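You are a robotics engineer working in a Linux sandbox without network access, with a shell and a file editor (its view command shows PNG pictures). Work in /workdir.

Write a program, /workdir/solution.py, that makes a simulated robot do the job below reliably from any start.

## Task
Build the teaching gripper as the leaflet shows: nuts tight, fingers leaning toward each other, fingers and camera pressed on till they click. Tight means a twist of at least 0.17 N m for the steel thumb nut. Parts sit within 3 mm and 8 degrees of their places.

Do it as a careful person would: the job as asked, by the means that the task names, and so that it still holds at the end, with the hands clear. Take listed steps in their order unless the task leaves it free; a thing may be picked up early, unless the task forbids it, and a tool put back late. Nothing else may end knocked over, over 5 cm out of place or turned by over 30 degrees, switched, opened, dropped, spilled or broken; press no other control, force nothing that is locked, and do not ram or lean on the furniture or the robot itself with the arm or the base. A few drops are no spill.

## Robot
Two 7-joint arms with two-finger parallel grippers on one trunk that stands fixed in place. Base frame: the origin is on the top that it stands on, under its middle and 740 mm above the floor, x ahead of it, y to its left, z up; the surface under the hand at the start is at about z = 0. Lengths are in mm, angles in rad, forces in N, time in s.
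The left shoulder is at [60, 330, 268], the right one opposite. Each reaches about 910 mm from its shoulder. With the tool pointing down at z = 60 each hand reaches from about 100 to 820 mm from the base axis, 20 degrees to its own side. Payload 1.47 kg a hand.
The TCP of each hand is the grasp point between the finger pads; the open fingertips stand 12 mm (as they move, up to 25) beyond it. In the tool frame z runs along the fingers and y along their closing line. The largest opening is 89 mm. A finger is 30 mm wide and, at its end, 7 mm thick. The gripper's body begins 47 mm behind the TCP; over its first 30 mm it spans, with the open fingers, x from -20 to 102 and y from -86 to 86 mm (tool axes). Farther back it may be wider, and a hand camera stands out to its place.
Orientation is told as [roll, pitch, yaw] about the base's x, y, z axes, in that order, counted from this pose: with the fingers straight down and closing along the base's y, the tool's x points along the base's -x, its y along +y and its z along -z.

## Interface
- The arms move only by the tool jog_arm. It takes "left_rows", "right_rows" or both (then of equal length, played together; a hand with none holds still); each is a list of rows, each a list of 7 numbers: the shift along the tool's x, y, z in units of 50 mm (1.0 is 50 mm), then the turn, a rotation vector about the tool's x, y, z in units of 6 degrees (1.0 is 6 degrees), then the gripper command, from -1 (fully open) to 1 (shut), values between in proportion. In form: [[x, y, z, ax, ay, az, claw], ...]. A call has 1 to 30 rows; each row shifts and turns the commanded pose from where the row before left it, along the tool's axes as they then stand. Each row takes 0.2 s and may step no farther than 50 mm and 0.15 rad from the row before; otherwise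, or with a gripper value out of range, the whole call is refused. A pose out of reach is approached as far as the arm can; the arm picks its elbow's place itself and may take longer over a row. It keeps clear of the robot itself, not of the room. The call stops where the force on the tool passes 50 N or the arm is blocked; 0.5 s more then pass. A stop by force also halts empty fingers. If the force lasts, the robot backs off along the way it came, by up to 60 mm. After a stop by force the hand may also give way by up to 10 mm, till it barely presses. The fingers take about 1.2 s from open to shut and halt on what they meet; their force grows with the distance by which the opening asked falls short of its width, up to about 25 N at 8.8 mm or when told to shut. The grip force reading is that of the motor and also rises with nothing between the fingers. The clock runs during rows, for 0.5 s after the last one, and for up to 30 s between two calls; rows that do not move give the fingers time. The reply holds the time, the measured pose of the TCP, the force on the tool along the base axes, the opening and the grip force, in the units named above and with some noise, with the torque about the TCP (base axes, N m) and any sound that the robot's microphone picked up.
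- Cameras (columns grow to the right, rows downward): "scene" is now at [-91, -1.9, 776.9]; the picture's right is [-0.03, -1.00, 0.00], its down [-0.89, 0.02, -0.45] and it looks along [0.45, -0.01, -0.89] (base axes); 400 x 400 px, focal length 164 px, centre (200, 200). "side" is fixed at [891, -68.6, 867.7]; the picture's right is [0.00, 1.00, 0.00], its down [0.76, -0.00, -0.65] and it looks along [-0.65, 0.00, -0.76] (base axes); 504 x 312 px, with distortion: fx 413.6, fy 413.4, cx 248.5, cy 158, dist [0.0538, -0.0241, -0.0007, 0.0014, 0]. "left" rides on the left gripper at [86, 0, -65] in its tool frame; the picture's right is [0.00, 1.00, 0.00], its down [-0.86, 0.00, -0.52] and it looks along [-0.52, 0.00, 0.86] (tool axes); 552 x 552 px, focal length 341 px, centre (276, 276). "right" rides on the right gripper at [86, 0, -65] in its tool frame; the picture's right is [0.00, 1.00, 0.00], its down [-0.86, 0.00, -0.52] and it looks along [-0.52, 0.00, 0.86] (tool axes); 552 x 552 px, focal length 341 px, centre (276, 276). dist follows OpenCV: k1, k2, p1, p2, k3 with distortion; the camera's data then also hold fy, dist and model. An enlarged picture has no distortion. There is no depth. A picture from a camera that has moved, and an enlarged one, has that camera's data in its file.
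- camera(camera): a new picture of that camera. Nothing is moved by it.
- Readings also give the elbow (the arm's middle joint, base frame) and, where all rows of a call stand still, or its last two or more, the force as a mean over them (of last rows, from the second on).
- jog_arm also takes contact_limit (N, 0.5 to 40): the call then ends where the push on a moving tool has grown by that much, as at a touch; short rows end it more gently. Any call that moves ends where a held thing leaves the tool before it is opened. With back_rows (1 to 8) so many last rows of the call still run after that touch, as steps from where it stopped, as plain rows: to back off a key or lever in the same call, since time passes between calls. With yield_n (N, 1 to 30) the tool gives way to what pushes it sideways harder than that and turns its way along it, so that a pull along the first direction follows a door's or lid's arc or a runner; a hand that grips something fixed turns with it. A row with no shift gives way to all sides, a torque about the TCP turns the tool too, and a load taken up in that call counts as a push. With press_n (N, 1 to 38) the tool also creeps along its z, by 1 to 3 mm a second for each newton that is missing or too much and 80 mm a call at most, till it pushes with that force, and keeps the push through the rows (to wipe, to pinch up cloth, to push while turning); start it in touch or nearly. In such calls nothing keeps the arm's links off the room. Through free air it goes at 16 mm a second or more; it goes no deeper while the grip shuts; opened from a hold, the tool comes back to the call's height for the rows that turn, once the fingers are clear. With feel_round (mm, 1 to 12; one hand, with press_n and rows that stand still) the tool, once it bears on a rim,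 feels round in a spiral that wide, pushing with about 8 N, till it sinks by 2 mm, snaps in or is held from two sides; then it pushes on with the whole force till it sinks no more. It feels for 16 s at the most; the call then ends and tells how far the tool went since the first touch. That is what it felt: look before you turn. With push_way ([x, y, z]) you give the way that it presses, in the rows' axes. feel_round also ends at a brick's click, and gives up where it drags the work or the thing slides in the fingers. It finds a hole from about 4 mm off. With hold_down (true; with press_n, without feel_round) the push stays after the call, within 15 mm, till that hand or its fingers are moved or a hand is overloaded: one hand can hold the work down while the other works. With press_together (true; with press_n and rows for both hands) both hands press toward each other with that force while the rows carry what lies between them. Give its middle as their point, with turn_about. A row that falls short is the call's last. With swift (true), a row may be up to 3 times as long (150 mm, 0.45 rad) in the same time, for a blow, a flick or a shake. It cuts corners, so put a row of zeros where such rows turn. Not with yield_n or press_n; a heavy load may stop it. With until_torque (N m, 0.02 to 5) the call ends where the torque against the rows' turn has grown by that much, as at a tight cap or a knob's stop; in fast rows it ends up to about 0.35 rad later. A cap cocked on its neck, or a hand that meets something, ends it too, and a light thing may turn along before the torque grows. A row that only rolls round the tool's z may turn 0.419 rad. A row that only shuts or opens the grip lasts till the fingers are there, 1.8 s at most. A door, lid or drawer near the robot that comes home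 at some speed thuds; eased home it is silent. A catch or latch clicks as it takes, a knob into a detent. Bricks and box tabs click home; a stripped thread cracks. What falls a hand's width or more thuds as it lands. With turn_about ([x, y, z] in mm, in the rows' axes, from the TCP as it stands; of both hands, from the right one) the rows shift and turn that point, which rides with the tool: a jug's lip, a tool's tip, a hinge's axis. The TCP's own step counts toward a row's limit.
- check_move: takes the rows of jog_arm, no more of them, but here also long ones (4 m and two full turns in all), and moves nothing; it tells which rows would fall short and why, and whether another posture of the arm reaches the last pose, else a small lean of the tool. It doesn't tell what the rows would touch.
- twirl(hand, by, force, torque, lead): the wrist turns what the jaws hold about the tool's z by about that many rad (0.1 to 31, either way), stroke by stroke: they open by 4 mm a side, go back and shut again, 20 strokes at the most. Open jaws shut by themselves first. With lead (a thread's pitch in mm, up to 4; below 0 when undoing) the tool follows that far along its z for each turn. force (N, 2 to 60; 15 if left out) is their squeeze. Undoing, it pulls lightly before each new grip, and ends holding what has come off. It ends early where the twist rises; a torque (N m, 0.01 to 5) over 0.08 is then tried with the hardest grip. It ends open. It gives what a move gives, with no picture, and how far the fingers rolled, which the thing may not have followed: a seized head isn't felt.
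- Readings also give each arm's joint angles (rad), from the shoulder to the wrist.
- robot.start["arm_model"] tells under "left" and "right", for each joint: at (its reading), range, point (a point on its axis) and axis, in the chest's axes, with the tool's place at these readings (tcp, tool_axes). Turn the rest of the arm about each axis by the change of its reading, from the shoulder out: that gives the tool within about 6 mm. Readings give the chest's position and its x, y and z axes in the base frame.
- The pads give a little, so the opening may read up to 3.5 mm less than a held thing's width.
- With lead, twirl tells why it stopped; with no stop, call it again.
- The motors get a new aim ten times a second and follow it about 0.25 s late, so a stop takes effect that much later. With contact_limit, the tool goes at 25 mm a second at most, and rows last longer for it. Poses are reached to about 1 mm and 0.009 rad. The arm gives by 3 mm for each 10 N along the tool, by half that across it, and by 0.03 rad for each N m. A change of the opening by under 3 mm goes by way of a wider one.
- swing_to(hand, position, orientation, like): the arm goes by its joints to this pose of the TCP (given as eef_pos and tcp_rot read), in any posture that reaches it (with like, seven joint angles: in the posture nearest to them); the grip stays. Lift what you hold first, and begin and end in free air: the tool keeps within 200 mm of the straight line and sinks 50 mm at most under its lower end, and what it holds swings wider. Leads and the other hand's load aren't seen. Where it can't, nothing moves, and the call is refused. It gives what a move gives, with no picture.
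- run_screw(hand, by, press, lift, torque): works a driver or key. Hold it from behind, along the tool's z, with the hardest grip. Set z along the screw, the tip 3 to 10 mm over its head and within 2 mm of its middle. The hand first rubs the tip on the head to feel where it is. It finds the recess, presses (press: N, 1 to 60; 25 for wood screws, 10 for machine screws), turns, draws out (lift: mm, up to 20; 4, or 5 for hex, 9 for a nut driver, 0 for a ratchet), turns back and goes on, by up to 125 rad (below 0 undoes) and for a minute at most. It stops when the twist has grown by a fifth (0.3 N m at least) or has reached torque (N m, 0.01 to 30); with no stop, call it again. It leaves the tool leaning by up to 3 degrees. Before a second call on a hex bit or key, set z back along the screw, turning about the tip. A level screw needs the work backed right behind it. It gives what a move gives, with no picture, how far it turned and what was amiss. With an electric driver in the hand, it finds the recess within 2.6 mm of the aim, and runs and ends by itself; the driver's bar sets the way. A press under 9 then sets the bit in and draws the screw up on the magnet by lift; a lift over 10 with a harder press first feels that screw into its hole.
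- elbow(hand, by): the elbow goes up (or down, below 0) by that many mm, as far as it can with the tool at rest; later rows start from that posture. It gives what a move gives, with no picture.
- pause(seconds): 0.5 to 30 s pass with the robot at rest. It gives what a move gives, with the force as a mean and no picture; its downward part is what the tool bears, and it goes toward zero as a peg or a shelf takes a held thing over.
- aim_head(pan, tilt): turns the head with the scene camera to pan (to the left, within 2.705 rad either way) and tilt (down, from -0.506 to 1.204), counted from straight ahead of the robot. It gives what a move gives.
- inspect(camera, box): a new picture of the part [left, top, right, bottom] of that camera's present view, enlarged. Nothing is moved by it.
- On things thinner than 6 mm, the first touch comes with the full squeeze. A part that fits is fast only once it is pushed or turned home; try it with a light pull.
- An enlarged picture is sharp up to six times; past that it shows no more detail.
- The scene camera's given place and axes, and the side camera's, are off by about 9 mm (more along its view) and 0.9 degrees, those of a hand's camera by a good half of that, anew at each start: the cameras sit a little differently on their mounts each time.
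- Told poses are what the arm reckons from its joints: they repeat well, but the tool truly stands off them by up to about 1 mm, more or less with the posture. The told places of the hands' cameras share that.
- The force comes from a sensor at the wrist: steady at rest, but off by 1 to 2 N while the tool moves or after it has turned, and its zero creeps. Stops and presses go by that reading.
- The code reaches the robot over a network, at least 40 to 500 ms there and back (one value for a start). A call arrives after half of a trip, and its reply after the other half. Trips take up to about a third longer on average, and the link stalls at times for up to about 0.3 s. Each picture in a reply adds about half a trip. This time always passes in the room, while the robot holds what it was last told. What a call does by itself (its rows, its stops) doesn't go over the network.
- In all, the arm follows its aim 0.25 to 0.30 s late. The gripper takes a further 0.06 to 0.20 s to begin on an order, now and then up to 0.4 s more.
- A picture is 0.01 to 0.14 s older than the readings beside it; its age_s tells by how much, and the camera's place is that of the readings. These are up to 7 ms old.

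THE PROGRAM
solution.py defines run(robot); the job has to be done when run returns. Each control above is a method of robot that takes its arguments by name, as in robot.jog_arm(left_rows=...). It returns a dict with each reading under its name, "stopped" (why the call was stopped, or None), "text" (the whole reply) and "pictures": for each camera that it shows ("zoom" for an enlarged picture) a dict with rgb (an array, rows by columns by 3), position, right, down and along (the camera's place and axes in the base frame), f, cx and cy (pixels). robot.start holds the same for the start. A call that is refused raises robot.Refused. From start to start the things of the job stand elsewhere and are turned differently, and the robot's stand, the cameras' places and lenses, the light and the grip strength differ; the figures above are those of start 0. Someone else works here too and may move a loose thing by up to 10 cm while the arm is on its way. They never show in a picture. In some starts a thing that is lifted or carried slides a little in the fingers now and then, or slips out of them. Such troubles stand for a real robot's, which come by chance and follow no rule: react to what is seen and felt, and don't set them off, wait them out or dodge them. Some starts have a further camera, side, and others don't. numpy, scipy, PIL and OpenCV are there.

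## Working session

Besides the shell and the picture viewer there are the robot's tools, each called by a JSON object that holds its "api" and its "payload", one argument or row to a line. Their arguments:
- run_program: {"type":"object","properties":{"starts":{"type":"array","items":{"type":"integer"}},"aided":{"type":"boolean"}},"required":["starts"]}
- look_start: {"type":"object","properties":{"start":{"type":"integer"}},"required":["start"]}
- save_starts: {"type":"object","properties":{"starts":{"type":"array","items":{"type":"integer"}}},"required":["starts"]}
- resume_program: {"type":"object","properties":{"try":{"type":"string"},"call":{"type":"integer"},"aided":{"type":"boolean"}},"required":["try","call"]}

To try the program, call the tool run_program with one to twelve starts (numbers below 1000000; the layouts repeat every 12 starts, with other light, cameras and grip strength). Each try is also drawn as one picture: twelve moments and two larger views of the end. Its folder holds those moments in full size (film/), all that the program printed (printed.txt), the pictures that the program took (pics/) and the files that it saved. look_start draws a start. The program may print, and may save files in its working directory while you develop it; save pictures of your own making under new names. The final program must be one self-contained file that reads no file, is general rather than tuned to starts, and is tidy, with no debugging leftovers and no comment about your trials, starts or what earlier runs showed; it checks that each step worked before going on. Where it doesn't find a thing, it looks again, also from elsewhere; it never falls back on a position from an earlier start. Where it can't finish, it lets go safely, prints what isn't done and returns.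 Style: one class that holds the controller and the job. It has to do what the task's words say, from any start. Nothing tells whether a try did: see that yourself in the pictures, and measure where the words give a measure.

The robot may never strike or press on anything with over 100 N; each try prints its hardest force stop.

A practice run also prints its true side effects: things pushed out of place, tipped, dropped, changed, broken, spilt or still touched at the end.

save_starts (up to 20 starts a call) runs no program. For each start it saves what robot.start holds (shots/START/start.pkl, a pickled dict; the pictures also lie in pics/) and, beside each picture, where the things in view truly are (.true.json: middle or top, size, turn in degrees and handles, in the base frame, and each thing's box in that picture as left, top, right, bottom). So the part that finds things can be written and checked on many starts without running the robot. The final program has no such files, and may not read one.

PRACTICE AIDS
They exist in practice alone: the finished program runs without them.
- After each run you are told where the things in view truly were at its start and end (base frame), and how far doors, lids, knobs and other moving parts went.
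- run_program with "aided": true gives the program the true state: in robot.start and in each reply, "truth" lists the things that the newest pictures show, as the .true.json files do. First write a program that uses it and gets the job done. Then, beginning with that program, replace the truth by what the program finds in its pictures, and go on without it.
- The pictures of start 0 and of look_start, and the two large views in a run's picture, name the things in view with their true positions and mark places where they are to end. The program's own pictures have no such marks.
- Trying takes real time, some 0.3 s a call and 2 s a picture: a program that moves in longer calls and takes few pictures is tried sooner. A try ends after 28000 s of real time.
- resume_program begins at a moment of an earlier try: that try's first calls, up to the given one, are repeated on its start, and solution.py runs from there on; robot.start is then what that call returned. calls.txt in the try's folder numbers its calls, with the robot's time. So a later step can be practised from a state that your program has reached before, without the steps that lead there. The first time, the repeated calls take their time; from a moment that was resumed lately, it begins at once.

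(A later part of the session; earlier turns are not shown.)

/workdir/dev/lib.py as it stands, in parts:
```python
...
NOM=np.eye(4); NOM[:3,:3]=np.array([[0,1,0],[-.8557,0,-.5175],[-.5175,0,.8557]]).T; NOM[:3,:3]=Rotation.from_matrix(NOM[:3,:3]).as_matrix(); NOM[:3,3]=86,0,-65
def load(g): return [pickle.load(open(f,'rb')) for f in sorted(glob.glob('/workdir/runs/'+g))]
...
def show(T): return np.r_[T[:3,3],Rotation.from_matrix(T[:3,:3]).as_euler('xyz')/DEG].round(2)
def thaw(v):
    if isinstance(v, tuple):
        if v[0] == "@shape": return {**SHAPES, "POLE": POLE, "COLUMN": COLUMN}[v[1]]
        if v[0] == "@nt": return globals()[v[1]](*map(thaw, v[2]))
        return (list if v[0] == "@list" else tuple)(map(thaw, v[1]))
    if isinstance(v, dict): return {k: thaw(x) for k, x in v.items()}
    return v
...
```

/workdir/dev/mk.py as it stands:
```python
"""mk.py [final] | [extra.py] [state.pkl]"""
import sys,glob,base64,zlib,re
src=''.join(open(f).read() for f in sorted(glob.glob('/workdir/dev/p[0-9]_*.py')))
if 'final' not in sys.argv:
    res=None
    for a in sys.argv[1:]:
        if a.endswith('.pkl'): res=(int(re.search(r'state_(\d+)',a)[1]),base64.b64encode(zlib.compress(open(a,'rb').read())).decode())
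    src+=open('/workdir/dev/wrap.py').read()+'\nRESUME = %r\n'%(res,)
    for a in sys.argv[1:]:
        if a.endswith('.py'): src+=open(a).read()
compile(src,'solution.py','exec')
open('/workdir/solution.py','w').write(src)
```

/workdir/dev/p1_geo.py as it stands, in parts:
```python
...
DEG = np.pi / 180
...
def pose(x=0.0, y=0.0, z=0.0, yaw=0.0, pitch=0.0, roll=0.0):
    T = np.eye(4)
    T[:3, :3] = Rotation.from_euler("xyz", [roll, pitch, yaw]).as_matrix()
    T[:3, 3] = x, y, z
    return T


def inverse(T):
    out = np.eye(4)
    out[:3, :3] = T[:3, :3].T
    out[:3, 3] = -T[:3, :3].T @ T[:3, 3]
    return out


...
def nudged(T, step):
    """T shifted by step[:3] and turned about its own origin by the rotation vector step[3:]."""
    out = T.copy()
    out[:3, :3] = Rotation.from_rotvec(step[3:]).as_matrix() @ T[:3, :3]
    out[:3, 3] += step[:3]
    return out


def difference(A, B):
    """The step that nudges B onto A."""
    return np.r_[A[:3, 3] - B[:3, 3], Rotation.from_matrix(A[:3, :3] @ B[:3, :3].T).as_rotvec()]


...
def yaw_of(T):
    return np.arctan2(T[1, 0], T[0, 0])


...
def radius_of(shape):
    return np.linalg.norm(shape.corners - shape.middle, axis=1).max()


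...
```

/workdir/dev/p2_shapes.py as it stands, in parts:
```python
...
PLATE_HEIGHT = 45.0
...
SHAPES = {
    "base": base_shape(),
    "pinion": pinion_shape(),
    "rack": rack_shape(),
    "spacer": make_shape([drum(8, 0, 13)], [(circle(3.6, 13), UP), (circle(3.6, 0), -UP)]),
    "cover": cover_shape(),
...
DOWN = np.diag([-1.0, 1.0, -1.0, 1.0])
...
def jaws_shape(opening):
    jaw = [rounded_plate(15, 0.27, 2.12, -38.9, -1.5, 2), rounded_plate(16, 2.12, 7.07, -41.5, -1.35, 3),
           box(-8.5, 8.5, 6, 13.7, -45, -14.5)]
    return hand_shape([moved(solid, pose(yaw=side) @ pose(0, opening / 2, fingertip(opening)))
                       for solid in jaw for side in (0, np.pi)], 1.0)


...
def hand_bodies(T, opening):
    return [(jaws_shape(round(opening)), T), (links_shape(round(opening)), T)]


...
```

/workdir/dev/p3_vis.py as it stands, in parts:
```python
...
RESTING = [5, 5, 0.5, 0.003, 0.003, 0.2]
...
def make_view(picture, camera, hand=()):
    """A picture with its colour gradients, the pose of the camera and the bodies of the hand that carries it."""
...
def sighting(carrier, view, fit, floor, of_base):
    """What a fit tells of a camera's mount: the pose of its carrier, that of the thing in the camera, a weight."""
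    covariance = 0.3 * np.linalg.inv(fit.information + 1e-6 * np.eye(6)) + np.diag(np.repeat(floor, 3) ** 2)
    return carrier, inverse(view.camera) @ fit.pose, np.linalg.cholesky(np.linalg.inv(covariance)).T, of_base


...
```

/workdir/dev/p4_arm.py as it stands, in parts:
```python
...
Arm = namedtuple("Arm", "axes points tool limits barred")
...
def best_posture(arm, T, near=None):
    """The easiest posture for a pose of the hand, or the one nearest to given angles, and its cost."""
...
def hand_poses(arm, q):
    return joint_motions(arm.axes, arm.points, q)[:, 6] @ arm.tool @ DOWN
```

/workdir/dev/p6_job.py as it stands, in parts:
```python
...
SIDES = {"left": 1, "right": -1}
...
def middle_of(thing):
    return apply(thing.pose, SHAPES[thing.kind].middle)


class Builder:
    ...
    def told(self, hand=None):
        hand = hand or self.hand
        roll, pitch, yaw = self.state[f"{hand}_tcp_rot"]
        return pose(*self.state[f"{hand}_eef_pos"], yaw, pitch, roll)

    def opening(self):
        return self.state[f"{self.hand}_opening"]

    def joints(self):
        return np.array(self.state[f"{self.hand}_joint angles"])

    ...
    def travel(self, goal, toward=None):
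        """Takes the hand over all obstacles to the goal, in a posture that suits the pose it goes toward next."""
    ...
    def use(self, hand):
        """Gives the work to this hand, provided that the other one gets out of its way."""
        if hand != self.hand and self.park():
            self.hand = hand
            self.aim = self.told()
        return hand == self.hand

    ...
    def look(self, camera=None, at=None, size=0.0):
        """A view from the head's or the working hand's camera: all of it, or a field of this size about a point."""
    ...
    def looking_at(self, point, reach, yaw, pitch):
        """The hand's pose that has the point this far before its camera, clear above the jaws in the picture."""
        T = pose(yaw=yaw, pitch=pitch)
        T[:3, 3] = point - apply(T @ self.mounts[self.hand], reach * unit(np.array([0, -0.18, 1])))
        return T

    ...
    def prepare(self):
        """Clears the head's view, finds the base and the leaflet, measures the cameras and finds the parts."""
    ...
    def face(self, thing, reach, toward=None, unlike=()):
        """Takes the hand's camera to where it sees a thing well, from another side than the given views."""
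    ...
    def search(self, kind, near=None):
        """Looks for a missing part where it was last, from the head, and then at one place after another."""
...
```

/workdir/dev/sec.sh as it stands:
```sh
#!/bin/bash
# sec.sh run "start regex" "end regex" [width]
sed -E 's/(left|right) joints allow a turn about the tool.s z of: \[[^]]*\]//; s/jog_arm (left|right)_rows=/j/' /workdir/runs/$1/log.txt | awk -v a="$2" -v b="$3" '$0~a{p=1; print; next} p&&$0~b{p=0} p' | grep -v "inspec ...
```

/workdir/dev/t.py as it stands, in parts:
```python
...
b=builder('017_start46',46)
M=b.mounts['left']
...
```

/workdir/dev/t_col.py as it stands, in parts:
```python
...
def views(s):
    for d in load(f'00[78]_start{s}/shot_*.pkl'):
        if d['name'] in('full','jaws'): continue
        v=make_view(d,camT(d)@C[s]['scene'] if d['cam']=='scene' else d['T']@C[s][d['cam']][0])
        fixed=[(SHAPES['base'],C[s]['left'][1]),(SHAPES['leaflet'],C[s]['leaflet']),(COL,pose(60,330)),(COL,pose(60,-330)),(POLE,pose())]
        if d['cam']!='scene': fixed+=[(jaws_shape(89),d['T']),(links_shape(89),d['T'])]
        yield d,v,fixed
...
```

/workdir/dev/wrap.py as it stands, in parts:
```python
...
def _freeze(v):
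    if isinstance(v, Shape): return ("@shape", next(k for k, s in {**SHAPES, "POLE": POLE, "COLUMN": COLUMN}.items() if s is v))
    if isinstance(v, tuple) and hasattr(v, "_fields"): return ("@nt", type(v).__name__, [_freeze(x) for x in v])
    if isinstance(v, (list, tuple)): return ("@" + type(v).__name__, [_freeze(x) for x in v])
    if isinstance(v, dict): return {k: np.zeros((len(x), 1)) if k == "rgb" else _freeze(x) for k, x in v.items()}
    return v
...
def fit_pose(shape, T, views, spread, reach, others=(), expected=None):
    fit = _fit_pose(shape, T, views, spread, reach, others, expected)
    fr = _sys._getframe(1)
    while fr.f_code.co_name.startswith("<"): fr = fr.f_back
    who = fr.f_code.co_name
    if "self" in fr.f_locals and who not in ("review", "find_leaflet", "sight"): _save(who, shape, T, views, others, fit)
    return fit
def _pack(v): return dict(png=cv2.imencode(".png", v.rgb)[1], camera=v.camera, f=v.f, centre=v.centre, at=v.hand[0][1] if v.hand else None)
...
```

```bash
cd /workdir/dev; sed -i '/^solve(/d; /print(n,.mount used/d; /print(.jaws/d' t.py; cat >> t.py <<'EOF'
arm=b.arms['left']
Q=[best_posture(arm,s[1])[0] for s in S]
keys=list(dict.fromkeys(s[0] for s in S)); P={k:next(s[1]@M@s[2] for s in S if s[0]==k) for k in keys}
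def res(x,raw=False):
    e=[]
    for s,q in zip(S,Q):
        A,B=hand_poses(arm,np.array([q,q+x[-7:]]))
        e.append((np.eye(6) if raw else s[3])@difference(B@inverse(A)@s[1]@nudged(M,x[:6])@s[2],nudged(P[s[0]],x[6+6*keys.index(s[0]):][:6])))
    return e if raw else np.concatenate([x[:6]/np.repeat([6,.02],3),x[-7:]/.01]+e)
x=least_squares(res,np.zeros(13+6*len(keys)),x_scale=np.r_[np.tile(np.repeat([1,.01],3),1+len(keys)),[.01]*7]).x
print('mount change',x[:3],x[3:6]/DEG,x[-7:])
for s,e,q in zip(S,res(x,True),Q): print('  ',s[0],e[:3].round(1),(e[3:]/DEG).round(1),q.round(1))
EOF
python t.py; ./sec.sh 017_start46 ">place rack 1" ">do_step" 190 | grep "FIT\|truth\|settle\|<insert\|touch\|press" | head -40
```

```text
mount change [ 0.66  -0.286  2.112] [-0.129  0.102  0.3  ] [-0.    -0.008  0.008  0.003 -0.005  0.003  0.001]
   base [-0.1 -0.   0.4] [ 0.2 -0.1  0. ] [ 0.9 -0.2  0.2  2.4 -0.4  1.   1.8]
   base [ 0.1 -0.2 -0.2] [ 0.1 -0.5 -0.1] [ 0.8 -0.1  0.1  2.3  0.   1.  -0.4]
   base [ 0.  -0.  -0.2] [ 0.1  0.1 -0.1] [ 0.7  0.1 -0.1  2.   0.3  1.3 -2.3]
   8 [0.  0.  0.1] [-0.  0.  0.] [ 0.9 -0.4  0.1  2.8  0.1  0.9  0.1]
   8 [-0.4  0.5 -1.4] [ 0.1 -0.4 -0. ] [ 0.9 -0.7  0.1  2.8  0.1  1.1  0.1]
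   base [-0.1  0.1 -0.1] [-0.2  0.1  0.2] [0.7 0.2 0.1 2.1 0.1 1.  0.4]
   13 [0.1 0.  0.2] [-0. -0. -0.] [ 0.3 -0.4 -0.   2.8  0.   0.7 -0.4]
   13 [-0.5 -0.  -1.4] [ 0.3  0.4 -0. ] [ 0.2 -0.7  0.   2.8 -0.   1.   0.1]
   26 [ 0.2 -0.1  0.1] [-0. -0.  0.] [ 0.3 -0.5  0.   2.9 -0.2  0.9 -0.5]
   26 [-1.  -0.3 -1.7] [ 0.3  0.4 -0.3] [-0.1 -0.8  0.   2.8  0.   1.3  0.1]
   27 [0.  0.1 0.1] [-0.  0. -0.] [-0.  -0.9  0.   2.9  0.   1.3  0. ]
   27 [-0.1 -0.1  0.3] [ 0.2 -0.3  0.1] [ 0.5 -0.9  0.1  2.9 -0.2  1.3 -1. ]
   27 [ 0.1 -0.1 -0.2] [-0.1  0.1 -0.1] [-0.4 -0.9 -0.1  2.9  0.2  1.3  1. ]
truth [('rack', [315.0, -15.0, 109.0], -90.0, 1)]
FIT14 sight pinion Fit([331.1 -0.3 44.5 -0.1 0.0 0.2] sc 0.74 seen 0.92 n 447) moved [ 0.73  0.6  -0.29] [0.01 0.04 0.11]
FIT15 measure_seat base Fit([331.0 0.0 44.2 -0.1 0.0 0.1] sc 0.76 seen 0.48 n 594) moved [ 0.66  0.95 -0.51] [0.06 0.02 0.05]
truth [('rack', [315.0, -15.0, 109.0], -90.0, 1)]
FIT16 held_fit rack Fit([-0.3 0.1 -34.7 -0.2 -0.5 -179.1] sc 0.73 seen 0.73 n 476) moved [0.7  0.11 1.3 ] [0.16 0.3  0.88]
>settle [331.1 -49.9 94.0 -0.1 -0.3 179.2]
#93 j21 contact_limit=3 t257 [331.3, -50.0, 87.2] [  0.   -0.7 179.5] F[-0.2, 0.2, -0.5] M[-0.04, -0.06, 0.0] op 15.8 gf 27.5   STOP:row 10 : touch
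#94 j30 press_n=3 push_way=[0.01, -0.0, 1.0] t264 [330.0, -49.6, 87.1] [  0.1  -0.7 179.3] F[-0.9, 0.1, 2.5] M[-0.08, 0.09, 0.02] op 15.8 gf 27.7 
#95 j30 press_n=3 push_way=[0.01, -0.0, 1.0] t270 [329.7, -49.4, 87.0] [  0.1  -0.9 179.7] F[-1.0, -0.3, 2.7] M[-0.03, 0.09, 0.03] op 15.8 gf 28.4 
<insert False 
truth [('rack', [314.0, -13.0, 109.0], -91.0, 0)]
FIT17 sight pinion Fit([331.1 0.1 44.6 -0.1 0.0 -0.2] sc 0.74 seen 0.93 n 455) moved [ 0.72  1.01 -0.16] [ 0.02  0.01 -0.3 ]
FIT18 measure_seat base Fit([331.0 0.2 44.4 -0.1 0.0 0.1] sc 0.76 seen 0.48 n 591) moved [ 0.67  1.15 -0.36] [0.07 0.04 0.03]
truth [('rack', [314.0, -13.0, 109.0], -91.0, 0)]
FIT19 held_fit rack Fit([0.4 0.1 -34.7 -0.2 0.5 -179.2] sc 0.74 seen 0.73 n 477) moved [ 0.25  0.03 -0.06] [ 0.1  -0.28 -0.1 ]
>settle [331.2 -49.7 94.2 -0.2 -0.1 179.3]
#103 j21 contact_limit=3 t282 [331.5, -50.1, 87.8] [ -0.4  -0.1 179.2] F[0.2, 0.1, 0.4] M[-0.02, 0.06, 0.01] op 15.8 gf 27.6   STOP:row 8 : touch
#104 j30 press_n=3 push_way=[0.0, 0.01, 1.0] t289 [330.2, -50.4, 87.7] [ -0.2   0.2 179.1] F[-0.8, -0.4, 2.9] M[-0.09, 0.19, 0.02] op 15.8 gf 27.7 
#105 j30 press_n=3 push_way=[-0.0, 0.0, 1.0] t296 [330.1, -50.1, 87.7] [ -0.2   0.2 179.2] F[-0.4, -0.5, 2.7] M[-0.08, 0.16, 0.03] op 15.8 gf 28.1 
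<insert False 
truth [('rack', [315.0, -14.0, 110.0], -91.0, 1)]
FIT20 sight pinion Fit([331.3 0.1 44.6 -0.1 0.0 -0.8] sc 0.74 seen 0.93 n 454) moved [ 1.01  1.08 -0.19] [ 0.02  0.02 -0.88]
FIT21 measure_seat base Fit([331.0 0.1 44.5 -0.1 0.0 0.1] sc 0.76 seen 0.48 n 591) moved [ 0.64  0.99 -0.28] [0.05 0.03 0.03]
truth [('rack', [315.0, -14.0, 110.0], -91.0, 1)]
FIT22 held_fit rack Fit([0.1 0.2 -34.8 -0.3 -0.3 -179.4] sc 0.76 seen 0.73 n 476) moved [ 0.23  0.02 -0.11] [ 0.04 -0.11 -0.13]
>settle [331.3 -49.6 94.4 -0.2 0.1 179.5]
#112 j21 contact_limit=3 t306 [331.5, -49.6, 87.7] [ -0.3   0.4 179.2] F[-0.1, -0.3, 0.1] M[0.0, -0.01, 0.01] op 15.8 gf 27.8   STOP:row 8 : touch
#113 j30 press_n=3 push_way=[-0.01, 0.0, 1.0] t312 [332.5, -50.0, 80.8] [ -0.2   0.3 179.3] F[2.6, 0.0, 0.5] M[-0.01, -0.06, 0.03] op 15.8 gf 27.5 
truth [('rack', [317.0, -14.0, 66.0], -91.0, 0)]
FIT23 held_fit rack Fit([0.1 0.1 -34.9 -0.3 -0.1 -179.4] sc 0.54 seen 0.73 n 479) moved [-0.02 -0.08 -0.06] [-0.04 -0.04 -0.04]
<insert True 
truth [('rack', [317.0, -14.0, 65.0], -90.0, 0)]
FIT24 sight rack Fit([331.0 -49.7 45.2 -0.1 0.0 -0.3] sc 0.70 seen 0.75 n 494) moved [0.59 1.23 0.32] [ 0.07  0.02 -0.39]
```

```bash
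cd /workdir/dev; sed -n '/^def held_fit/,/^def sighting/p' p3_vis.py; cat > st2.py <<'EOF'
import sys,glob,re,numpy as np
np.set_printoptions(precision=1,suppress=True,linewidth=220)
R={}
num=lambda s:[float(x) for x in re.findall(r'-?\d+\.\d*(?:e.\d+)?',s)]
for d in sorted(glob.glob('/workdir/runs/'+sys.argv[1]),key=lambda d:int(d.split('start')[1])):
    on=False
    for l in open(d+'/log.txt'):
        l=l.strip()
        if 'held_fit' in l and not on: mv=num(l.split('moved')[1])
        if l.startswith('>insert'): kind=l.split()[1]; goal=num(l); on=True; n=0
        if on and 'jog_arm' in l: pos=num(re.search(r' t\d+ (\[.*?\])',l)[1]); n+='press_n' in l
        if l.startswith('<insert'):
            on=False
            if 'True' in l:
                e=np.array(pos)-goal[:3]; a=np.radians(goal[5])
                R.setdefault(kind,[]).append((int(d.split('start')[1]),e[0]*np.cos(a)+e[1]*np.sin(a),-e[0]*np.sin(a)+e[1]*np.cos(a),e[2],n,mv[0],mv[2]))
for k,v in R.items():
    v=np.array(v); print(k,len(v),'mean xyz',v[:,1:4].mean(0).round(2).tolist(),'sd',v[:,1:4].std(0).round(2).tolist(),'feel %.2f'%(v[:,4]>0).mean(),'held moved x,z median',np.median(v[:,5:],0))
    if k in sys.argv[2:]: print(v.T)
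EOF
python st2.py '017*' rack spacer
```

```text
def held_fit(kind, expected, pivot, view):
    """The fit of a held part that may have slid down along z, or turned about y at the pivot."""
    shape = SHAPES[kind]
    steady = fit_pose(shape, expected, [view], [0.4, 0.3, 1, 0.005, 0.02, 0.01], 1.5)
    if steady.score > PARTS[kind].close_score + 0.15:
        return steady
    slips = list(itertools.product(np.arange(-6, 16, 1.5), np.arange(-70, 71, 3.5) * DEG))
    poses = [pose(*(pivot - fall * UP), pitch=turn) @ pose(*-pivot) @ expected for fall, turn in slips]
    small = shrunk(view, min(1.0, 1.5 / pixels_per_mm(view, expected[:3, 3])))
    scores, _ = match(kind, small, edge_maps(small), poses, 0)
    fits = [fit_pose(shape, poses[i], [view], [0.4 + 4 * abs(slips[i][1]), 0.3, 3, 0.01, 0.04, 0.01], 1.5)
            for i in np.argsort(-scores)[:16]]
    slid = max(fits, key=evidence)
    return slid if slid.score > steady.score + 0.08 else steady


def sighting(carrier, view, fit, floor, of_base):
pinion 12 mean xyz [-0.23, -0.06, 0.22] sd [0.13, 0.2, 0.26] feel 0.00 held moved x,z median [-0.1  0.1]
rack 23 mean xyz [-0.12, 0.02, 0.7] sd [0.49, 0.38, 0.31] feel 0.17 held moved x,z median [-0.   0.1]
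[[40.  40.  41.  41.  42.  42.  43.  43.  44.  44.  45.  45.  46.  47.  47.  48.  48.  49.  49.  50.  50.  51.  51. ]
 [-0.3  0.4 -0.7  0.6 -0.  -0.9  0.2  0.3  0.3  0.1 -0.7 -0.4 -1.2 -0.4  0.3 -0.2  0.1 -0.4 -0.7  0.3 -0.3  0.1  0.7]
 [-0.3  0.   0.8 -0.1  0.1 -0.4  0.6  0.3  0.2 -0.6  0.1 -0.5  0.4 -0.2 -0.2  0.2 -0.1  0.1 -0.5  0.3 -0.1 -0.4  0.7]
 [ 0.6  0.8  1.   0.8  1.1  1.2  0.3  0.4  0.5  0.6  0.9  0.3  1.4  0.7  0.2  0.8  0.5  0.8  0.8  0.6  1.   0.7  0.2]
 [ 0.   0.   1.   0.   0.   0.   0.   0.   0.   0.   0.   1.   1.   0.   0.   0.   0.   0.   0.   1.   0.   0.   0. ]
 [-0.1  4.2  4.6  0.  -0.   0.1  0.2  0.1  0.1 -0.1  0.  -0.5  0.2  0.1 -0.1 -0.7  0.  -0.  -0.2 -0.2 -0.9 -0.3 -0.5]
 [ 0.1 -7.9 -0.5 -0.   0.3 -0.1 -0.3  0.1  0.2  0.   0.2  0.2 -0.1  0.4  0.3  0.2  0.1  0.   0.  -0.3  0.4  0.1 -0.3]]
spacer 44 mean xyz [0.52, -0.02, -0.47] sd [0.7, 0.34, 0.35] feel 0.48 held moved x,z median [ 0.5 -0.1]
[[40.  40.  40.  40.  41.  41.  41.  41.  42.  42.  42.  42.  43.  43.  43.  43.  44.  44.  44.  44.  45.  45.  45.  45.  47.  47.  47.  47.  48.  48.  48.  48.  49.  49.  49.  49.  50.  50.  50.  50.  51.  51.  51.
  51. ]
 [ 0.1  0.4  0.1  0.3 -0.1  1.2  0.6  1.2  0.5  0.7  0.4  0.8  0.5  0.8  0.6  0.9  0.2  1.   0.6 -1.7 -0.   0.6  0.5  2.5 -0.1  0.4  0.4  0.2  0.5 -0.   0.5  0.2  0.4 -0.6  1.4 -0.3  0.2  1.   1.6 -0.   0.2  0.5  2.
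   2.1]
 [-0.2 -0.5  0.4  0.1  0.4  0.2  0.3 -0.   0.8 -0.7 -0.  -0.6 -0.1 -0.1 -0.3 -0.3 -0.1  0.6  0.1  0.1  0.4  0.2  0.1 -0.1 -0.4 -0.2 -0.1  0.2 -0.3  0.5  0.3 -0.2 -0.1 -0.2 -0.5 -0.3  0.3 -0.2 -0.1  0.1 -0.7 -0.1  0.1
   0.4]
 [-0.2 -0.3 -0.4 -0.2 -0.5 -0.5 -0.3 -1.  -0.5 -0.5 -0.7 -1.  -0.6 -0.3 -0.5 -0.8 -0.7 -0.5 -0.6  0.4  0.1 -0.8 -0.6 -0.7 -0.2 -0.6 -0.4 -0.3 -0.8  0.1 -1.2 -0.4 -0.6  0.5 -0.4  0.  -0.8 -0.8 -0.9 -0.2 -0.6  0.  -0.5
  -0.8]
 [ 0.   1.   0.   0.   0.   0.   0.   1.   0.   1.   0.   1.   0.   1.   1.   1.   0.   1.   0.   1.   0.   1.   0.   1.   0.   1.   0.   0.   1.   0.   0.   1.   1.   0.   1.   0.   1.   1.   1.   0.   0.   0.   1.
   1. ]
 [ 0.4  0.7  0.6  0.1  0.6  0.4  0.4  0.5  0.3  0.6  0.7  0.7  0.5  0.5  0.2  0.8  0.6  0.2  0.4  1.1  0.1  0.6  0.5  0.6  0.2  0.5  0.4  0.4  0.4  0.9  0.4  0.2  0.5  0.8  0.7  0.8  0.3  0.1  0.4  0.3  0.2  0.7  0.5
   0.4]
 [ 0.1 -0.5  0.7 -0.3 -0.1  0.  -0.4  0.6 -0.1 -0.3 -0.3  0.  -0.6  0.1 -0.  -0.4  0.2  0.5  0.3  0.9  0.1 -0.3 -0.3  1.8  0.2 -0.3 -0.  -0.2  0.4 -0.1 -0.5  0.2 -0.  -0.2 -0.3 -0.9 -0.2 -0.2 -0.  -0.1 -0.2 -0.3 -0.
  -0. ]]
cover 11 mean xyz [-0.02, 0.1, 0.45] sd [0.27, 0.3, 0.25] feel 0.00 held moved x,z median [0.  0.1]
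nut 44 mean xyz [-0.08, 0.02, 6.37] sd [0.24, 0.19, 0.35] feel 0.02 held moved x,z median [0.3 0. ]
finger 22 mean xyz [0.01, -0.1, 0.1] sd [0.37, 0.18, 0.62] feel 0.05 held moved x,z median [-0.2  0.1]
tip 22 mean xyz [-0.36, 0.02, 0.06] sd [0.41, 0.37, 0.14] feel 0.00 held moved x,z median [-0.1  0.4]
camera 11 mean xyz [0.05, 0.03, 0.25] sd [0.22, 0.21, 0.31] feel 0.00 held moved x,z median [-0.1  0.4]
```

```bash
cd /workdir/dev; sed -n '/^def fit_pose/,/^def edge_maps/p' p3_vis.py; grep -n "^RESTING\|^TUMBLED" p*.py; grep -h -A12 ">pick (spacer" ../runs/017_start4[345]/log.txt | grep -o "op 1[0-9.]* gf" | sort | uniq -c; grep -n '"spacer"' p2_shapes.py; cat > x_cal.py <<'EOF'

def MAIN(b):
    b.prepare(); D = []
    def shot(tag, kind, T, **kw):
        v = b.look(**kw)
        D.append(dict(tag=tag, kind=kind, T=T, hand=b.hand, told=b.told(), q=b.joints(), opening=b.opening(), view=_pack(v)))
    for hand in ("left", "right"):
        b.use(hand); base = b.bases[hand]
        for yaw, pitch in ((200, 21), (110, 0), (20, 21), (65, -15), (155, -15), (245, 10), (110, 35), (200, -10), (20, -10), (290, 20)):
            if b.travel(b.looking_at(base[:3, 3], 240, SIDES[hand] * yaw * DEG, pitch * DEG)): shot((yaw, pitch), "base", base)
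        for yaw in (200, 110, 20):
            if b.travel(pose(*base[:2, 3], 125, SIDES[hand] * yaw * DEG)): shot(("near", yaw), "base", base)
        for kind in (("pinion", "rack") if hand == "left" else ("cover", "tip")):
            thing = next(t for t in b.loose if t.kind == kind); views = []
            while len(views) < 3 and b.face(thing, 170 + radius_of(SHAPES[kind]), unlike=views):
                views.append(b.look()); shot("test", kind, thing.pose, at=middle_of(thing), size=2 * radius_of(SHAPES[kind]) + 40)
    _pk.dump(dict(D=D, b=_freeze({k: v for k, v in vars(b).items() if k not in ("robot", "state")})), open("cal.pkl", "wb"))
EOF
python mk.py x_cal.py
```

```text
def fit_pose(shape, T, views, spread, reach, others=(), expected=None):
    """Refines a pose so that the shape's edges lie on the pictures' edges.

    spread is how far each of the six pose values may be off the expected pose;
    reach is how far (mm) an edge is sought at first.
    """
    expected = T if expected is None else expected
    prior = np.diag(1 / np.asarray(spread, float) ** 2)
    scales = [pixels_per_mm(view, apply(T, shape.middle)) for view in views]
    finest = [max(1.0, 0.2 * scale) for scale in scales]
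    rounds = 4 + int(max(0.0, np.log(reach * scales[0] / finest[0]) / np.log(1.35)))
    for turn in range(rounds):
        if turn % 3 == 0:
            edges = [visible_edges(shape, T, view, others) for view in views]
        slopes, offsets, weights, widths, rims = [], [], [], [], []
        for view, scale, fine, (points, tangents, rim, _) in zip(views, scales, finest, edges):
            if len(points) < 8:
                continue
            width = max(fine, reach * scale / 1.35 ** turn)
            pixels, normals = edge_lines(view, T, points, tangents)
            offset, clear = nearest_edges(view, pixels, normals, width)
            world = apply(T, points)
            local = apply(inverse(view.camera), world)
            slope = np.c_[normals, -(normals * local[:, :2]).sum(1) / local[:, 2]] * view.f / local[:, 2:]
            slope = slope @ view.camera[:3, :3].T
            slopes.append(np.c_[slope, np.cross(world - T[:3, 3], slope)])
            offsets.append(offset)
            weights.append(clear)
            widths.append(np.full(len(points), width))
            rims.append(np.where(rim, 1.0, 0.4))
        if not slopes:
            return Fit(T, 0.0, 0.0, 0.0, np.zeros((6, 6)))
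        J, offset, clear, width, worth = map(np.concatenate, (slopes, offsets, weights, widths, rims))
        step = np.zeros(6)
        for _ in range(4):
            agree = 1 / (1 + ((offset - J @ step) / width) ** 2) ** 2
            weight = clear * worth * agree / width ** 2 * min(1.0, 150 / len(J))
            information = J.T @ (J * weight[:, None])
            step = np.linalg.solve(information + prior, J.T @ (weight * offset) - prior @ difference(T, expected))
        T = nudged(T, step)
    close = np.exp(-0.5 * ((offset - J @ step) / (1.2 * width)) ** 2)
    return Fit(T, np.average(clear * close, weights=worth), np.mean([e[3] for e in edges]), worth.sum(), information)


def edge_maps(view, mask=None):
p3_vis.py:7:RESTING = [5, 5, 0.5, 0.003, 0.003, 0.2]
p3_vis.py:8:TUMBLED = [5, 5, 5, 0.2, 0.2, 0.2]
      6 op 14.8 gf
      4 op 15.2 gf
      2 op 15.6 gf
      2 op 15.7 gf
      4 op 15.9 gf
      6 op 16.1 gf
65:    "spacer": make_shape([drum(8, 0, 13)], [(circle(3.6, 13), UP), (circle(3.6, 0), -UP)]),
87:    "spacer": Part(0.0, 1.0, 0.62, 0.68, [(-1.2, 0.1), (-0.45, 0.0), (0.32, 0.9)]),
101:    return np.array(turns + [turn @ flip for turn in turns if kind in ("pinion", "spacer", "cover")])
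```

{"api": "run_program", "payload": {
  "starts": [46,41,44,49,23,13],
  "aided": true
}}

```text
start 46: the program ran to its end; ended at 511 s after 212 calls; force stops 0; side effects: none; picture: runs/018_start46/film.png
truly, at the start (base frame, mm): brass pinion middle [161.0, 143.0, 6.0], turned -114.0 degrees; toothed rack middle [236.0, 333.0, 20.0], turned -51.0 degrees; toothed rack middle [350.0, 280.0, 20.0], turned -128.0 degrees; spacer middle [219.0, -189.0, 7.0], turned -78.0 degrees; spacer middle [352.0, -116.0, 7.0], turned -86.0 degrees; spacer middle [392.0, -79.0, 7.0], turned -80.0 degrees; spacer middle [255.0, -227.0, 7.0], turned -82.0 degrees; slotted cover middle [439.0, -302.0, 19.0], turned -97.0 degrees; rubber tip middle [220.0, -79.0, 12.0], turned -57.0 degrees; rubber tip middle [282.0, -130.0, 12.0], turned -70.0 degrees; steel thumb nut middle [322.0, -209.0, 8.0], turned -105.0 degrees; steel thumb nut middle [160.0, -353.0, 8.0], turned -125.0 degrees; steel thumb nut middle [234.0, -304.0, 8.0], turned -73.0 degrees; steel thumb nut middle [316.0, -273.0, 8.0], turned -86.0 degrees; gripper finger middle [429.0, 203.0, 34.0], turned -78.0 degrees; gripper finger middle [341.0, 149.0, 34.0], turned -90.0 degrees
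truly, at the end (base frame, mm): brass pinion middle [161.0, 143.0, 6.0], turned -114.0 degrees; toothed rack middle [236.0, 333.0, 20.0], turned -51.0 degrees; toothed rack middle [350.0, 280.0, 20.0], turned -128.0 degrees; spacer middle [219.0, -189.0, 7.0], turned -78.0 degrees; spacer middle [352.0, -116.0, 7.0], turned -86.0 degrees; spacer middle [392.0, -79.0, 7.0], turned -80.0 degrees; spacer middle [255.0, -227.0, 7.0], turned -82.0 degrees; slotted cover middle [439.0, -302.0, 19.0], turned -97.0 degrees; rubber tip middle [220.0, -79.0, 12.0], turned -57.0 degrees; rubber tip middle [282.0, -130.0, 12.0], turned -70.0 degrees; steel thumb nut middle [322.0, -209.0, 8.0], turned -105.0 degrees; steel thumb nut middle [160.0, -353.0, 8.0], turned -125.0 degrees; steel thumb nut middle [234.0, -304.0, 8.0], turned -73.0 degrees; steel thumb nut middle [316.0, -273.0, 8.0], turned -86.0 degrees; gripper finger middle [429.0, 203.0, 34.0], turned -78.0 degrees; gripper finger middle [341.0, 149.0, 34.0], turned -90.0 degrees
undone: None
built 0 t 510.3 calls 212 cpu 46

start 41: the program ran to its end; ended at 514 s after 209 calls; force stops 0; side effects: none; picture: runs/018_start41/film.png
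truly, at the start (base frame, mm): brass pinion middle [238.0, 195.0, 6.0], turned -123.0 degrees; toothed rack middle [143.0, 227.0, 20.0], turned -113.0 degrees; toothed rack middle [256.0, 290.0, 20.0], turned -123.0 degrees; spacer middle [237.0, -149.0, 7.0], turned -117.0 degrees; spacer middle [322.0, -229.0, 7.0], turned -81.0 degrees; spacer middle [276.0, -165.0, 7.0], turned -73.0 degrees; spacer middle [258.0, -231.0, 7.0], turned -61.0 degrees; slotted cover middle [407.0, -277.0, 19.0], turned -98.0 degrees; rubber tip middle [164.0, 24.0, 12.0], turned -66.0 degrees; rubber tip middle [215.0, 6.0, 12.0], turned -113.0 degrees; steel thumb nut middle [157.0, -240.0, 8.0], turned -84.0 degrees; steel thumb nut middle [194.0, -374.0, 8.0], turned -108.0 degrees; steel thumb nut middle [265.0, -278.0, 8.0], turned -72.0 degrees; steel thumb nut middle [294.0, -381.0, 8.0], turned -64.0 degrees; gripper finger middle [351.0, 258.0, 34.0], turned -62.0 degrees; gripper finger middle [494.0, 220.0, 34.0], turned -114.0 degrees
truly, at the end (base frame, mm): brass pinion middle [238.0, 195.0, 6.0], turned -123.0 degrees; toothed rack middle [143.0, 227.0, 20.0], turned -113.0 degrees; toothed rack middle [256.0, 290.0, 20.0], turned -123.0 degrees; spacer middle [237.0, -149.0, 7.0], turned -117.0 degrees; spacer middle [322.0, -229.0, 7.0], turned -81.0 degrees; spacer middle [276.0, -165.0, 7.0], turned -73.0 degrees; spacer middle [258.0, -231.0, 7.0], turned -61.0 degrees; slotted cover middle [407.0, -277.0, 19.0], turned -98.0 degrees; rubber tip middle [164.0, 24.0, 12.0], turned -66.0 degrees; rubber tip middle [215.0, 6.0, 12.0], turned -113.0 degrees; steel thumb nut middle [157.0, -240.0, 8.0], turned -84.0 degrees; steel thumb nut middle [194.0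, -374.0, 8.0], turned -108.0 degrees; steel thumb nut middle [265.0, -278.0, 8.0], turned -72.0 degrees; steel thumb nut middle [294.0, -381.0, 8.0], turned -64.0 degrees; gripper finger middle [351.0, 258.0, 34.0], turned -62.0 degrees; gripper finger middle [494.0, 220.0, 34.0], turned -114.0 degrees
undone: None
built 0 t 513.2 calls 209 cpu 47

start 44: the program ran to its end; ended at 254 s after 98 calls; force stops 0; side effects: none; picture: runs/018_start44/film.png
truly, at the start (base frame, mm): brass pinion middle [295.0, 75.0, 6.0], turned -114.0 degrees; toothed rack middle [100.0, 175.0, 20.0], turned -115.0 degrees; toothed rack middle [279.0, 206.0, 20.0], turned -107.0 degrees; spacer middle [164.0, -202.0, 7.0], turned -69.0 degrees; spacer middle [280.0, -234.0, 7.0], turned -98.0 degrees; spacer middle [109.0, -126.0, 7.0], turned -117.0 degrees; spacer middle [159.0, -266.0, 7.0], turned -62.0 degrees; slotted cover middle [439.0, -342.0, 19.0], turned -108.0 degrees; rubber tip middle [214.0, -95.0, 12.0], turned -68.0 degrees; rubber tip middle [202.0, 73.0, 12.0], turned -78.0 degrees; steel thumb nut middle [328.0, -259.0, 8.0], turned -60.0 degrees; steel thumb nut middle [326.0, -435.0, 8.0], turned -115.0 degrees; steel thumb nut middle [222.0, -339.0, 8.0], turned -74.0 degrees; steel thumb nut middle [265.0, -285.0, 8.0], turned -111.0 degrees; gripper finger middle [383.0, 150.0, 34.0], turned -109.0 degrees; gripper finger middle [342.0, 267.0, 34.0], turned -92.0 degrees
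truly, at the end (base frame, mm): brass pinion middle [295.0, 75.0, 6.0], turned -114.0 degrees; toothed rack middle [100.0, 175.0, 20.0], turned -115.0 degrees; toothed rack middle [279.0, 206.0, 20.0], turned -107.0 degrees; spacer middle [164.0, -202.0, 7.0], turned -69.0 degrees; spacer middle [280.0, -234.0, 7.0], turned -98.0 degrees; spacer middle [109.0, -126.0, 7.0], turned -117.0 degrees; spacer middle [159.0, -266.0, 7.0], turned -62.0 degrees; slotted cover middle [439.0, -342.0, 19.0], turned -108.0 degrees; rubber tip middle [214.0, -95.0, 12.0], turned -68.0 degrees; rubber tip middle [202.0, 73.0, 12.0], turned -78.0 degrees; steel thumb nut middle [328.0, -259.0, 8.0], turned -60.0 degrees; steel thumb nut middle [326.0, -435.0, 8.0], turned -115.0 degrees; steel thumb nut middle [222.0, -339.0, 8.0], turned -74.0 degrees; steel thumb nut middle [265.0, -285.0, 8.0], turned -111.0 degrees; gripper finger middle [383.0, 150.0, 34.0], turned -109.0 degrees; gripper finger middle [342.0, 267.0, 34.0], turned -92.0 degrees
Traceback (most recent call last):
  File "solution.py", line 1980, in run
    print("undone:", MAIN(b) if "MAIN" in globals() else b.build())
                     ~~~~^^^
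  File "solution.py", line 1999, in MAIN
    thing = next(t for t in b.loose if t.kind == kind); views = []
StopIteration

start 49: the program ran to its end; ended at 463 s after 211 calls; force stops 0; side effects: none; picture: runs/018_start49/film.png
truly, at the start (base frame, mm): brass pinion middle [279.0, 158.0, 6.0], turned -103.0 degrees; toothed rack middle [206.0, 316.0, 20.0], turned -83.0 degrees; toothed rack middle [275.0, 247.0, 20.0], turned -89.0 degrees; spacer middle [100.0, -42.0, 7.0], turned -95.0 degrees; spacer middle [219.0, -187.0, 7.0], turned -77.0 degrees; spacer middle [174.0, -150.0, 7.0], turned -122.0 degrees; spacer middle [294.0, -217.0, 7.0], turned -109.0 degrees; slotted cover middle [421.0, -212.0, 19.0], turned -83.0 degrees; rubber tip middle [186.0, -77.0, 12.0], turned -74.0 degrees; rubber tip middle [241.0, -61.0, 12.0], turned -66.0 degrees; steel thumb nut middle [333.0, -174.0, 8.0], turned -126.0 degrees; steel thumb nut middle [180.0, -257.0, 8.0], turned -58.0 degrees; steel thumb nut middle [275.0, -284.0, 8.0], turned -76.0 degrees; steel thumb nut middle [195.0, -359.0, 8.0], turned -105.0 degrees; gripper finger middle [459.0, 124.0, 34.0], turned -96.0 degrees; gripper finger middle [389.0, 289.0, 34.0], turned -108.0 degrees
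truly, at the end (base frame, mm): brass pinion middle [279.0, 158.0, 6.0], turned -103.0 degrees; toothed rack middle [206.0, 316.0, 20.0], turned -83.0 degrees; toothed rack middle [275.0, 247.0, 20.0], turned -89.0 degrees; spacer middle [100.0, -42.0, 7.0], turned -95.0 degrees; spacer middle [219.0, -187.0, 7.0], turned -77.0 degrees; spacer middle [174.0, -150.0, 7.0], turned -122.0 degrees; spacer middle [294.0, -217.0, 7.0], turned -109.0 degrees; slotted cover middle [421.0, -212.0, 19.0], turned -83.0 degrees; rubber tip middle [186.0, -77.0, 12.0], turned -74.0 degrees; rubber tip middle [241.0, -61.0, 12.0], turned -66.0 degrees; steel thumb nut middle [333.0, -174.0, 8.0], turned -126.0 degrees; steel thumb nut middle [180.0, -257.0, 8.0], turned -58.0 degrees; steel thumb nut middle [275.0, -284.0, 8.0], turned -76.0 degrees; steel thumb nut middle [195.0, -359.0, 8.0], turned -105.0 degrees; gripper finger middle [459.0, 124.0, 34.0], turned -96.0 degrees; gripper finger middle [389.0, 289.0, 34.0], turned -108.0 degrees
undone: None
built 0 t 462.6 calls 211 cpu 47

start 23: the program ran to its end; ended at 492 s after 211 calls; force stops 0; side effects: none; picture: runs/018_start23/film.png
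truly, at the start (base frame, mm): brass pinion middle [224.0, 180.0, 6.0], turned -74.0 degrees; toothed rack middle [162.0, 278.0, 20.0], turned -79.0 degrees; toothed rack middle [359.0, 324.0, 20.0], turned -70.0 degrees; spacer middle [177.0, -144.0, 7.0], turned -107.0 degrees; spacer middle [274.0, -127.0, 7.0], turned -107.0 degrees; spacer middle [196.0, -47.0, 7.0], turned -118.0 degrees; spacer middle [381.0, -231.0, 7.0], turned -85.0 degrees; slotted cover middle [539.0, -239.0, 19.0], turned -60.0 degrees; rubber tip middle [310.0, 120.0, 12.0], turned -72.0 degrees; rubber tip middle [235.0, 31.0, 12.0], turned -96.0 degrees; steel thumb nut middle [377.0, -158.0, 8.0], turned -79.0 degrees; steel thumb nut middle [180.0, -333.0, 8.0], turned -101.0 degrees; steel thumb nut middle [323.0, -259.0, 8.0], turned -84.0 degrees; steel thumb nut middle [318.0, -386.0, 8.0], turned -98.0 degrees; gripper finger middle [429.0, 141.0, 34.0], turned -66.0 degrees; gripper finger middle [426.0, 198.0, 34.0], turned -81.0 degrees
truly, at the end (base frame, mm): brass pinion middle [224.0, 180.0, 6.0], turned -74.0 degrees; toothed rack middle [162.0, 278.0, 20.0], turned -79.0 degrees; toothed rack middle [359.0, 324.0, 20.0], turned -70.0 degrees; spacer middle [177.0, -144.0, 7.0], turned -107.0 degrees; spacer middle [274.0, -127.0, 7.0], turned -107.0 degrees; spacer middle [196.0, -47.0, 7.0], turned -118.0 degrees; spacer middle [381.0, -231.0, 7.0], turned -85.0 degrees; slotted cover middle [539.0, -239.0, 19.0], turned -60.0 degrees; rubber tip middle [310.0, 120.0, 12.0], turned -72.0 degrees; rubber tip middle [235.0, 31.0, 12.0], turned -96.0 degrees; steel thumb nut middle [377.0, -158.0, 8.0], turned -79.0 degrees; steel thumb nut middle [180.0, -333.0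, 8.0], turned -101.0 degrees; steel thumb nut middle [323.0, -259.0, 8.0], turned -84.0 degrees; steel thumb nut middle [318.0, -386.0, 8.0], turned -98.0 degrees; gripper finger middle [429.0, 141.0, 34.0], turned -66.0 degrees; gripper finger middle [426.0, 198.0, 34.0], turned -81.0 degrees
undone: None
built 0 t 491.6 calls 211 cpu 49

start 13: the program ran to its end; ended at 504 s after 209 calls; force stops 0; side effects: none; picture: runs/018_start13/film.png
truly, at the start (base frame, mm): brass pinion middle [279.0, 158.0, 6.0], turned -103.0 degrees; toothed rack middle [206.0, 316.0, 20.0], turned -83.0 degrees; toothed rack middle [275.0, 247.0, 20.0], turned -89.0 degrees; spacer middle [100.0, -42.0, 7.0], turned -95.0 degrees; spacer middle [219.0, -187.0, 7.0], turned -77.0 degrees; spacer middle [174.0, -150.0, 7.0], turned -122.0 degrees; spacer middle [294.0, -217.0, 7.0], turned -109.0 degrees; slotted cover middle [421.0, -212.0, 19.0], turned -83.0 degrees; rubber tip middle [186.0, -77.0, 12.0], turned -74.0 degrees; rubber tip middle [241.0, -61.0, 12.0], turned -66.0 degrees; steel thumb nut middle [333.0, -174.0, 8.0], turned -126.0 degrees; steel thumb nut middle [180.0, -257.0, 8.0], turned -58.0 degrees; steel thumb nut middle [275.0, -284.0, 8.0], turned -76.0 degrees; steel thumb nut middle [195.0, -359.0, 8.0], turned -105.0 degrees; gripper finger middle [459.0, 124.0, 34.0], turned -96.0 degrees; gripper finger middle [389.0, 289.0, 34.0], turned -108.0 degrees
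truly, at the end (base frame, mm): brass pinion middle [279.0, 158.0, 6.0], turned -103.0 degrees; toothed rack middle [206.0, 316.0, 20.0], turned -83.0 degrees; toothed rack middle [275.0, 247.0, 20.0], turned -89.0 degrees; spacer middle [100.0, -42.0, 7.0], turned -95.0 degrees; spacer middle [219.0, -187.0, 7.0], turned -77.0 degrees; spacer middle [174.0, -150.0, 7.0], turned -122.0 degrees; spacer middle [294.0, -217.0, 7.0], turned -109.0 degrees; slotted cover middle [421.0, -212.0, 19.0], turned -83.0 degrees; rubber tip middle [186.0, -77.0, 12.0], turned -74.0 degrees; rubber tip middle [241.0, -61.0, 12.0], turned -66.0 degrees; steel thumb nut middle [333.0, -174.0, 8.0], turned -126.0 degrees; steel thumb nut middle [180.0, -257.0, 8.0], turned -58.0 degrees; steel thumb nut middle [275.0, -284.0, 8.0], turned -76.0 degrees; steel thumb nut middle [195.0, -359.0, 8.0], turned -105.0 degrees; gripper finger middle [459.0, 124.0, 34.0], turned -96.0 degrees; gripper finger middle [389.0, 289.0, 34.0], turned -108.0 degrees
undone: None
built 0 t 503.2 calls 209 cpu 47
```

```bash
cd /workdir/dev; cat > t_cal2.py <<'EOF'
from lib import *
def mv(p,T,op): return make_view(dict(rgb=cv2.imdecode(p['png'],1),f=p['f'],cx=p['centre'][0]+.5,cy=p['centre'][1]+.5),p['camera'],hand_bodies(T,op))
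if not os.path.exists('/tmp/cal2.pkl'):
    ALL=[]
    for f in sorted(glob.glob('/workdir/runs/018*/cal.pkl')):
        d=pickle.load(open(f,'rb')); b=thaw(d['b'])
        for h in SIDES:
            S=[]
            for s in d['D']:
                if s['hand']!=h: continue
                v=mv(s['view'],s['told'],s['opening']); sh=SHAPES[s['kind']]
                if s['kind']=='base':
                    g=fit_pose(sh,s['T'],[v],[10,10,10,.03,.03,.05],3)
                    j=fit_pose(jaws_shape(round(s['opening'],1)),s['told'],[v._replace(hand=v.hand[1:])],[1,1,1.5,.003,.003,.003],1.5)
                    jaw=sighting(s['told'],v,j,[.1,.003],False)
                else:
                    g=fit_pose(sh,s['T'],[v],RESTING,4); g=fit_pose(sh,g.pose,[v],RESTING,3); jaw=None
                S.append(dict(tag=s['tag'],kind=s['kind'],q=s['q'],s=sighting(s['told'],v,g,[.2,.0015],True),jaw=jaw,score=g.score))
            ALL.append((f.split('/')[-2][-2:]+h[0],tuple(b['arms'][h]),b['mounts'][h],b['bases'][h],S))
    pickle.dump(ALL,open('/tmp/cal2.pkl','wb'))
ALL=pickle.load(open('/tmp/cal2.pkl','rb'))
def corr(arm,q,dq,T):
    A,B=hand_poses(arm,np.array([q,q+dq])); return B@inverse(A)@T
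def solve(arm,M,B,S,sq):
    B=pose(*B[:2,3],PLATE_HEIGHT,yaw_of(B)); M=DOWN@NOM
    spread=np.r_[np.repeat([6,.012],3),[50,50,1,.002,.002,1] if sq<1e-4 else [50,50,.3,.0005,.0005,1],[sq]*7]
    def res(x):
        e=[x/spread]
        for s in S:
            T=corr(arm,s['q'],x[12:],s['s'][0]); m=nudged(M,x[:6])
            e.append(s['s'][2]@difference(T@m@s['s'][1],nudged(B,x[6:12])))
            e.append(np.sqrt(3/len(S))*s['jaw'][2]@difference(T@m@s['jaw'][1],T))
        return np.concatenate(e)
    x=least_squares(res,np.zeros(19),x_scale=np.minimum(spread,1),loss='soft_l1',f_scale=2).x
    return nudged(M,x[:6]),nudged(B,x[6:12]),x[12:]
A3=[(200,21),(110,0),(20,21)]; A6=A3+[(65,-15),(155,-15),(245,10)]; A10=A6+[(110,35),(200,-10),(20,-10),(290,20)]
for name,tags,sq in (('3',A3,1e-6),('6',A6,1e-6),('10',A10,1e-6),('3q',A3,.005),('6q',A6,.005),('10q',A10,.005)):
    out=[]
    for who,arm,M,B,S in ALL:
        arm=Arm(*arm); m,b,dq=solve(arm,M,B,[s for s in S if s['tag'] in tags],sq)
        near=[];test=[]
        def ground(s,z):
            C=corr(arm,s['q'],dq,s['s'][0])@m; p=(C@s['s'][1])[:3,3]; r=p-C[:3,3]; return (C[:3,3]+r*(z-C[2,3])/r[2])[:2]
        near=[np.linalg.norm(ground(s,b[2,3])-b[:2,3]) for s in S if s['tag'][0]=='near']
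        for k in set(s['kind'] for s in S)-{'base'}:
            P=np.array([ground(s,16 if k=='cover' else 0) for s in S if s['kind']==k and s['score']>.5])
            if len(P)>1: test+=list(np.linalg.norm(P-P.mean(0),axis=1))
        out.append((np.sqrt(np.mean(np.square(near))),np.sqrt(np.mean(np.square(test)))))
        if name=='10q': print(who,(dq*1000).round(1),show(inverse(M)@m))
    out=np.array(out); print(name,'near',out[:,0].round(2),out[:,0].mean().round(2),'test',out[:,1].round(2),np.nanmean(out[:,1]).round(2))
EOF
python t_cal2.py; grep -n PLATE_HEIGHT p2_shapes.py | head -2
```

```text
3 near [0.56 0.31 0.32 0.5  0.27 0.29 1.11 0.19 0.42 0.37] 0.43 test [0.36 0.52 0.31 0.28 0.3  0.16 1.22 0.23 0.45 0.64] 0.45
6 near [0.42 0.32 0.29 0.45 0.26 0.32 1.01 0.23 0.32 0.26] 0.39 test [0.25 0.53 0.3  0.36 0.26 0.2  1.15 0.24 0.37 0.71] 0.44
10 near [0.41 0.27 0.27 0.45 0.25 0.24 1.06 0.21 0.32 0.23] 0.37 test [0.23 0.52 0.27 0.34 0.26 0.21 1.11 0.25 0.33 0.73] 0.42
3q near [0.64 0.57 0.39 0.62 0.47 0.42 0.44 0.41 0.33 0.3 ] 0.46 test [0.79 0.69 0.44 0.42 0.58 0.35 0.85 0.32 0.64 0.75] 0.58
6q near [0.41 0.43 0.34 0.45 0.29 0.29 0.21 0.11 0.21 0.23] 0.3 test [0.18 0.47 0.28 0.18 0.32 0.2  0.27 0.24 0.38 0.29] 0.28
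13l [-0.  -0.3 -1.4 -0.9  0.2 -0.5  0.7] [-0.06  0.18 -0.08  0.08  0.03 -0.04]
13r [ 0.  -0.4 -2.4 -0.5  0.8  0.6  1.1] [ 0.04  0.01 -0.03 -0.02  0.03  0.13]
23l [-0.  -0.4 -0.1 -1.2 -1.   0.6  1.2] [-0.15  0.12 -0.05  0.06  0.05 -0.05]
23r [-0.  -0.4 -0.3 -1.6 -0.1  0.8 -0.5] [-0.04  0.02 -0.    0.02  0.04  0.03]
41l [ 0.  -0.2 -0.8 -1.5 -0.2  0.5  1.3] [-0.05  0.11 -0.06  0.08 -0.   -0.09]
41r [ 0.   0.5 -1.  -0.3  0.2  0.1  0.3] [ 0.02  0.06 -0.03  0.02  0.01  0.06]
46l [-0.  -0.7  7.8 -0.1 -5.1  1.1  3.2] [ 0.03 -0.17  0.07 -0.13 -0.04 -0.07]
46r [-0.   0.5 -1.1 -1.2  0.6 -0.   0.4] [ 0.01 -0.01  0.01 -0.01 -0.    0.02]
49l [-0.  -1.4  1.7  0.3 -0.3  1.8  1.6] [-0.16 -0.11  0.06 -0.1   0.06 -0.08]
49r [-0.  -0.3 -0.  -2.6  1.1  2.7 -0.8] [ 0.16  0.07 -0.04  0.03 -0.06  0.05]
10q near [0.43 0.37 0.26 0.43 0.28 0.21 0.23 0.15 0.22 0.17] 0.27 test [0.29 0.5  0.18 0.19 0.26 0.22 0.2  0.29 0.25 0.31] 0.27
7:PLATE_HEIGHT = 45.0
32:                       tenon(4, 6, 0, 8, x=72.1), axle, drum(32, -35.5, -14.8), drum(54.2, -PLATE_HEIGHT, -35.5, 96)]
```

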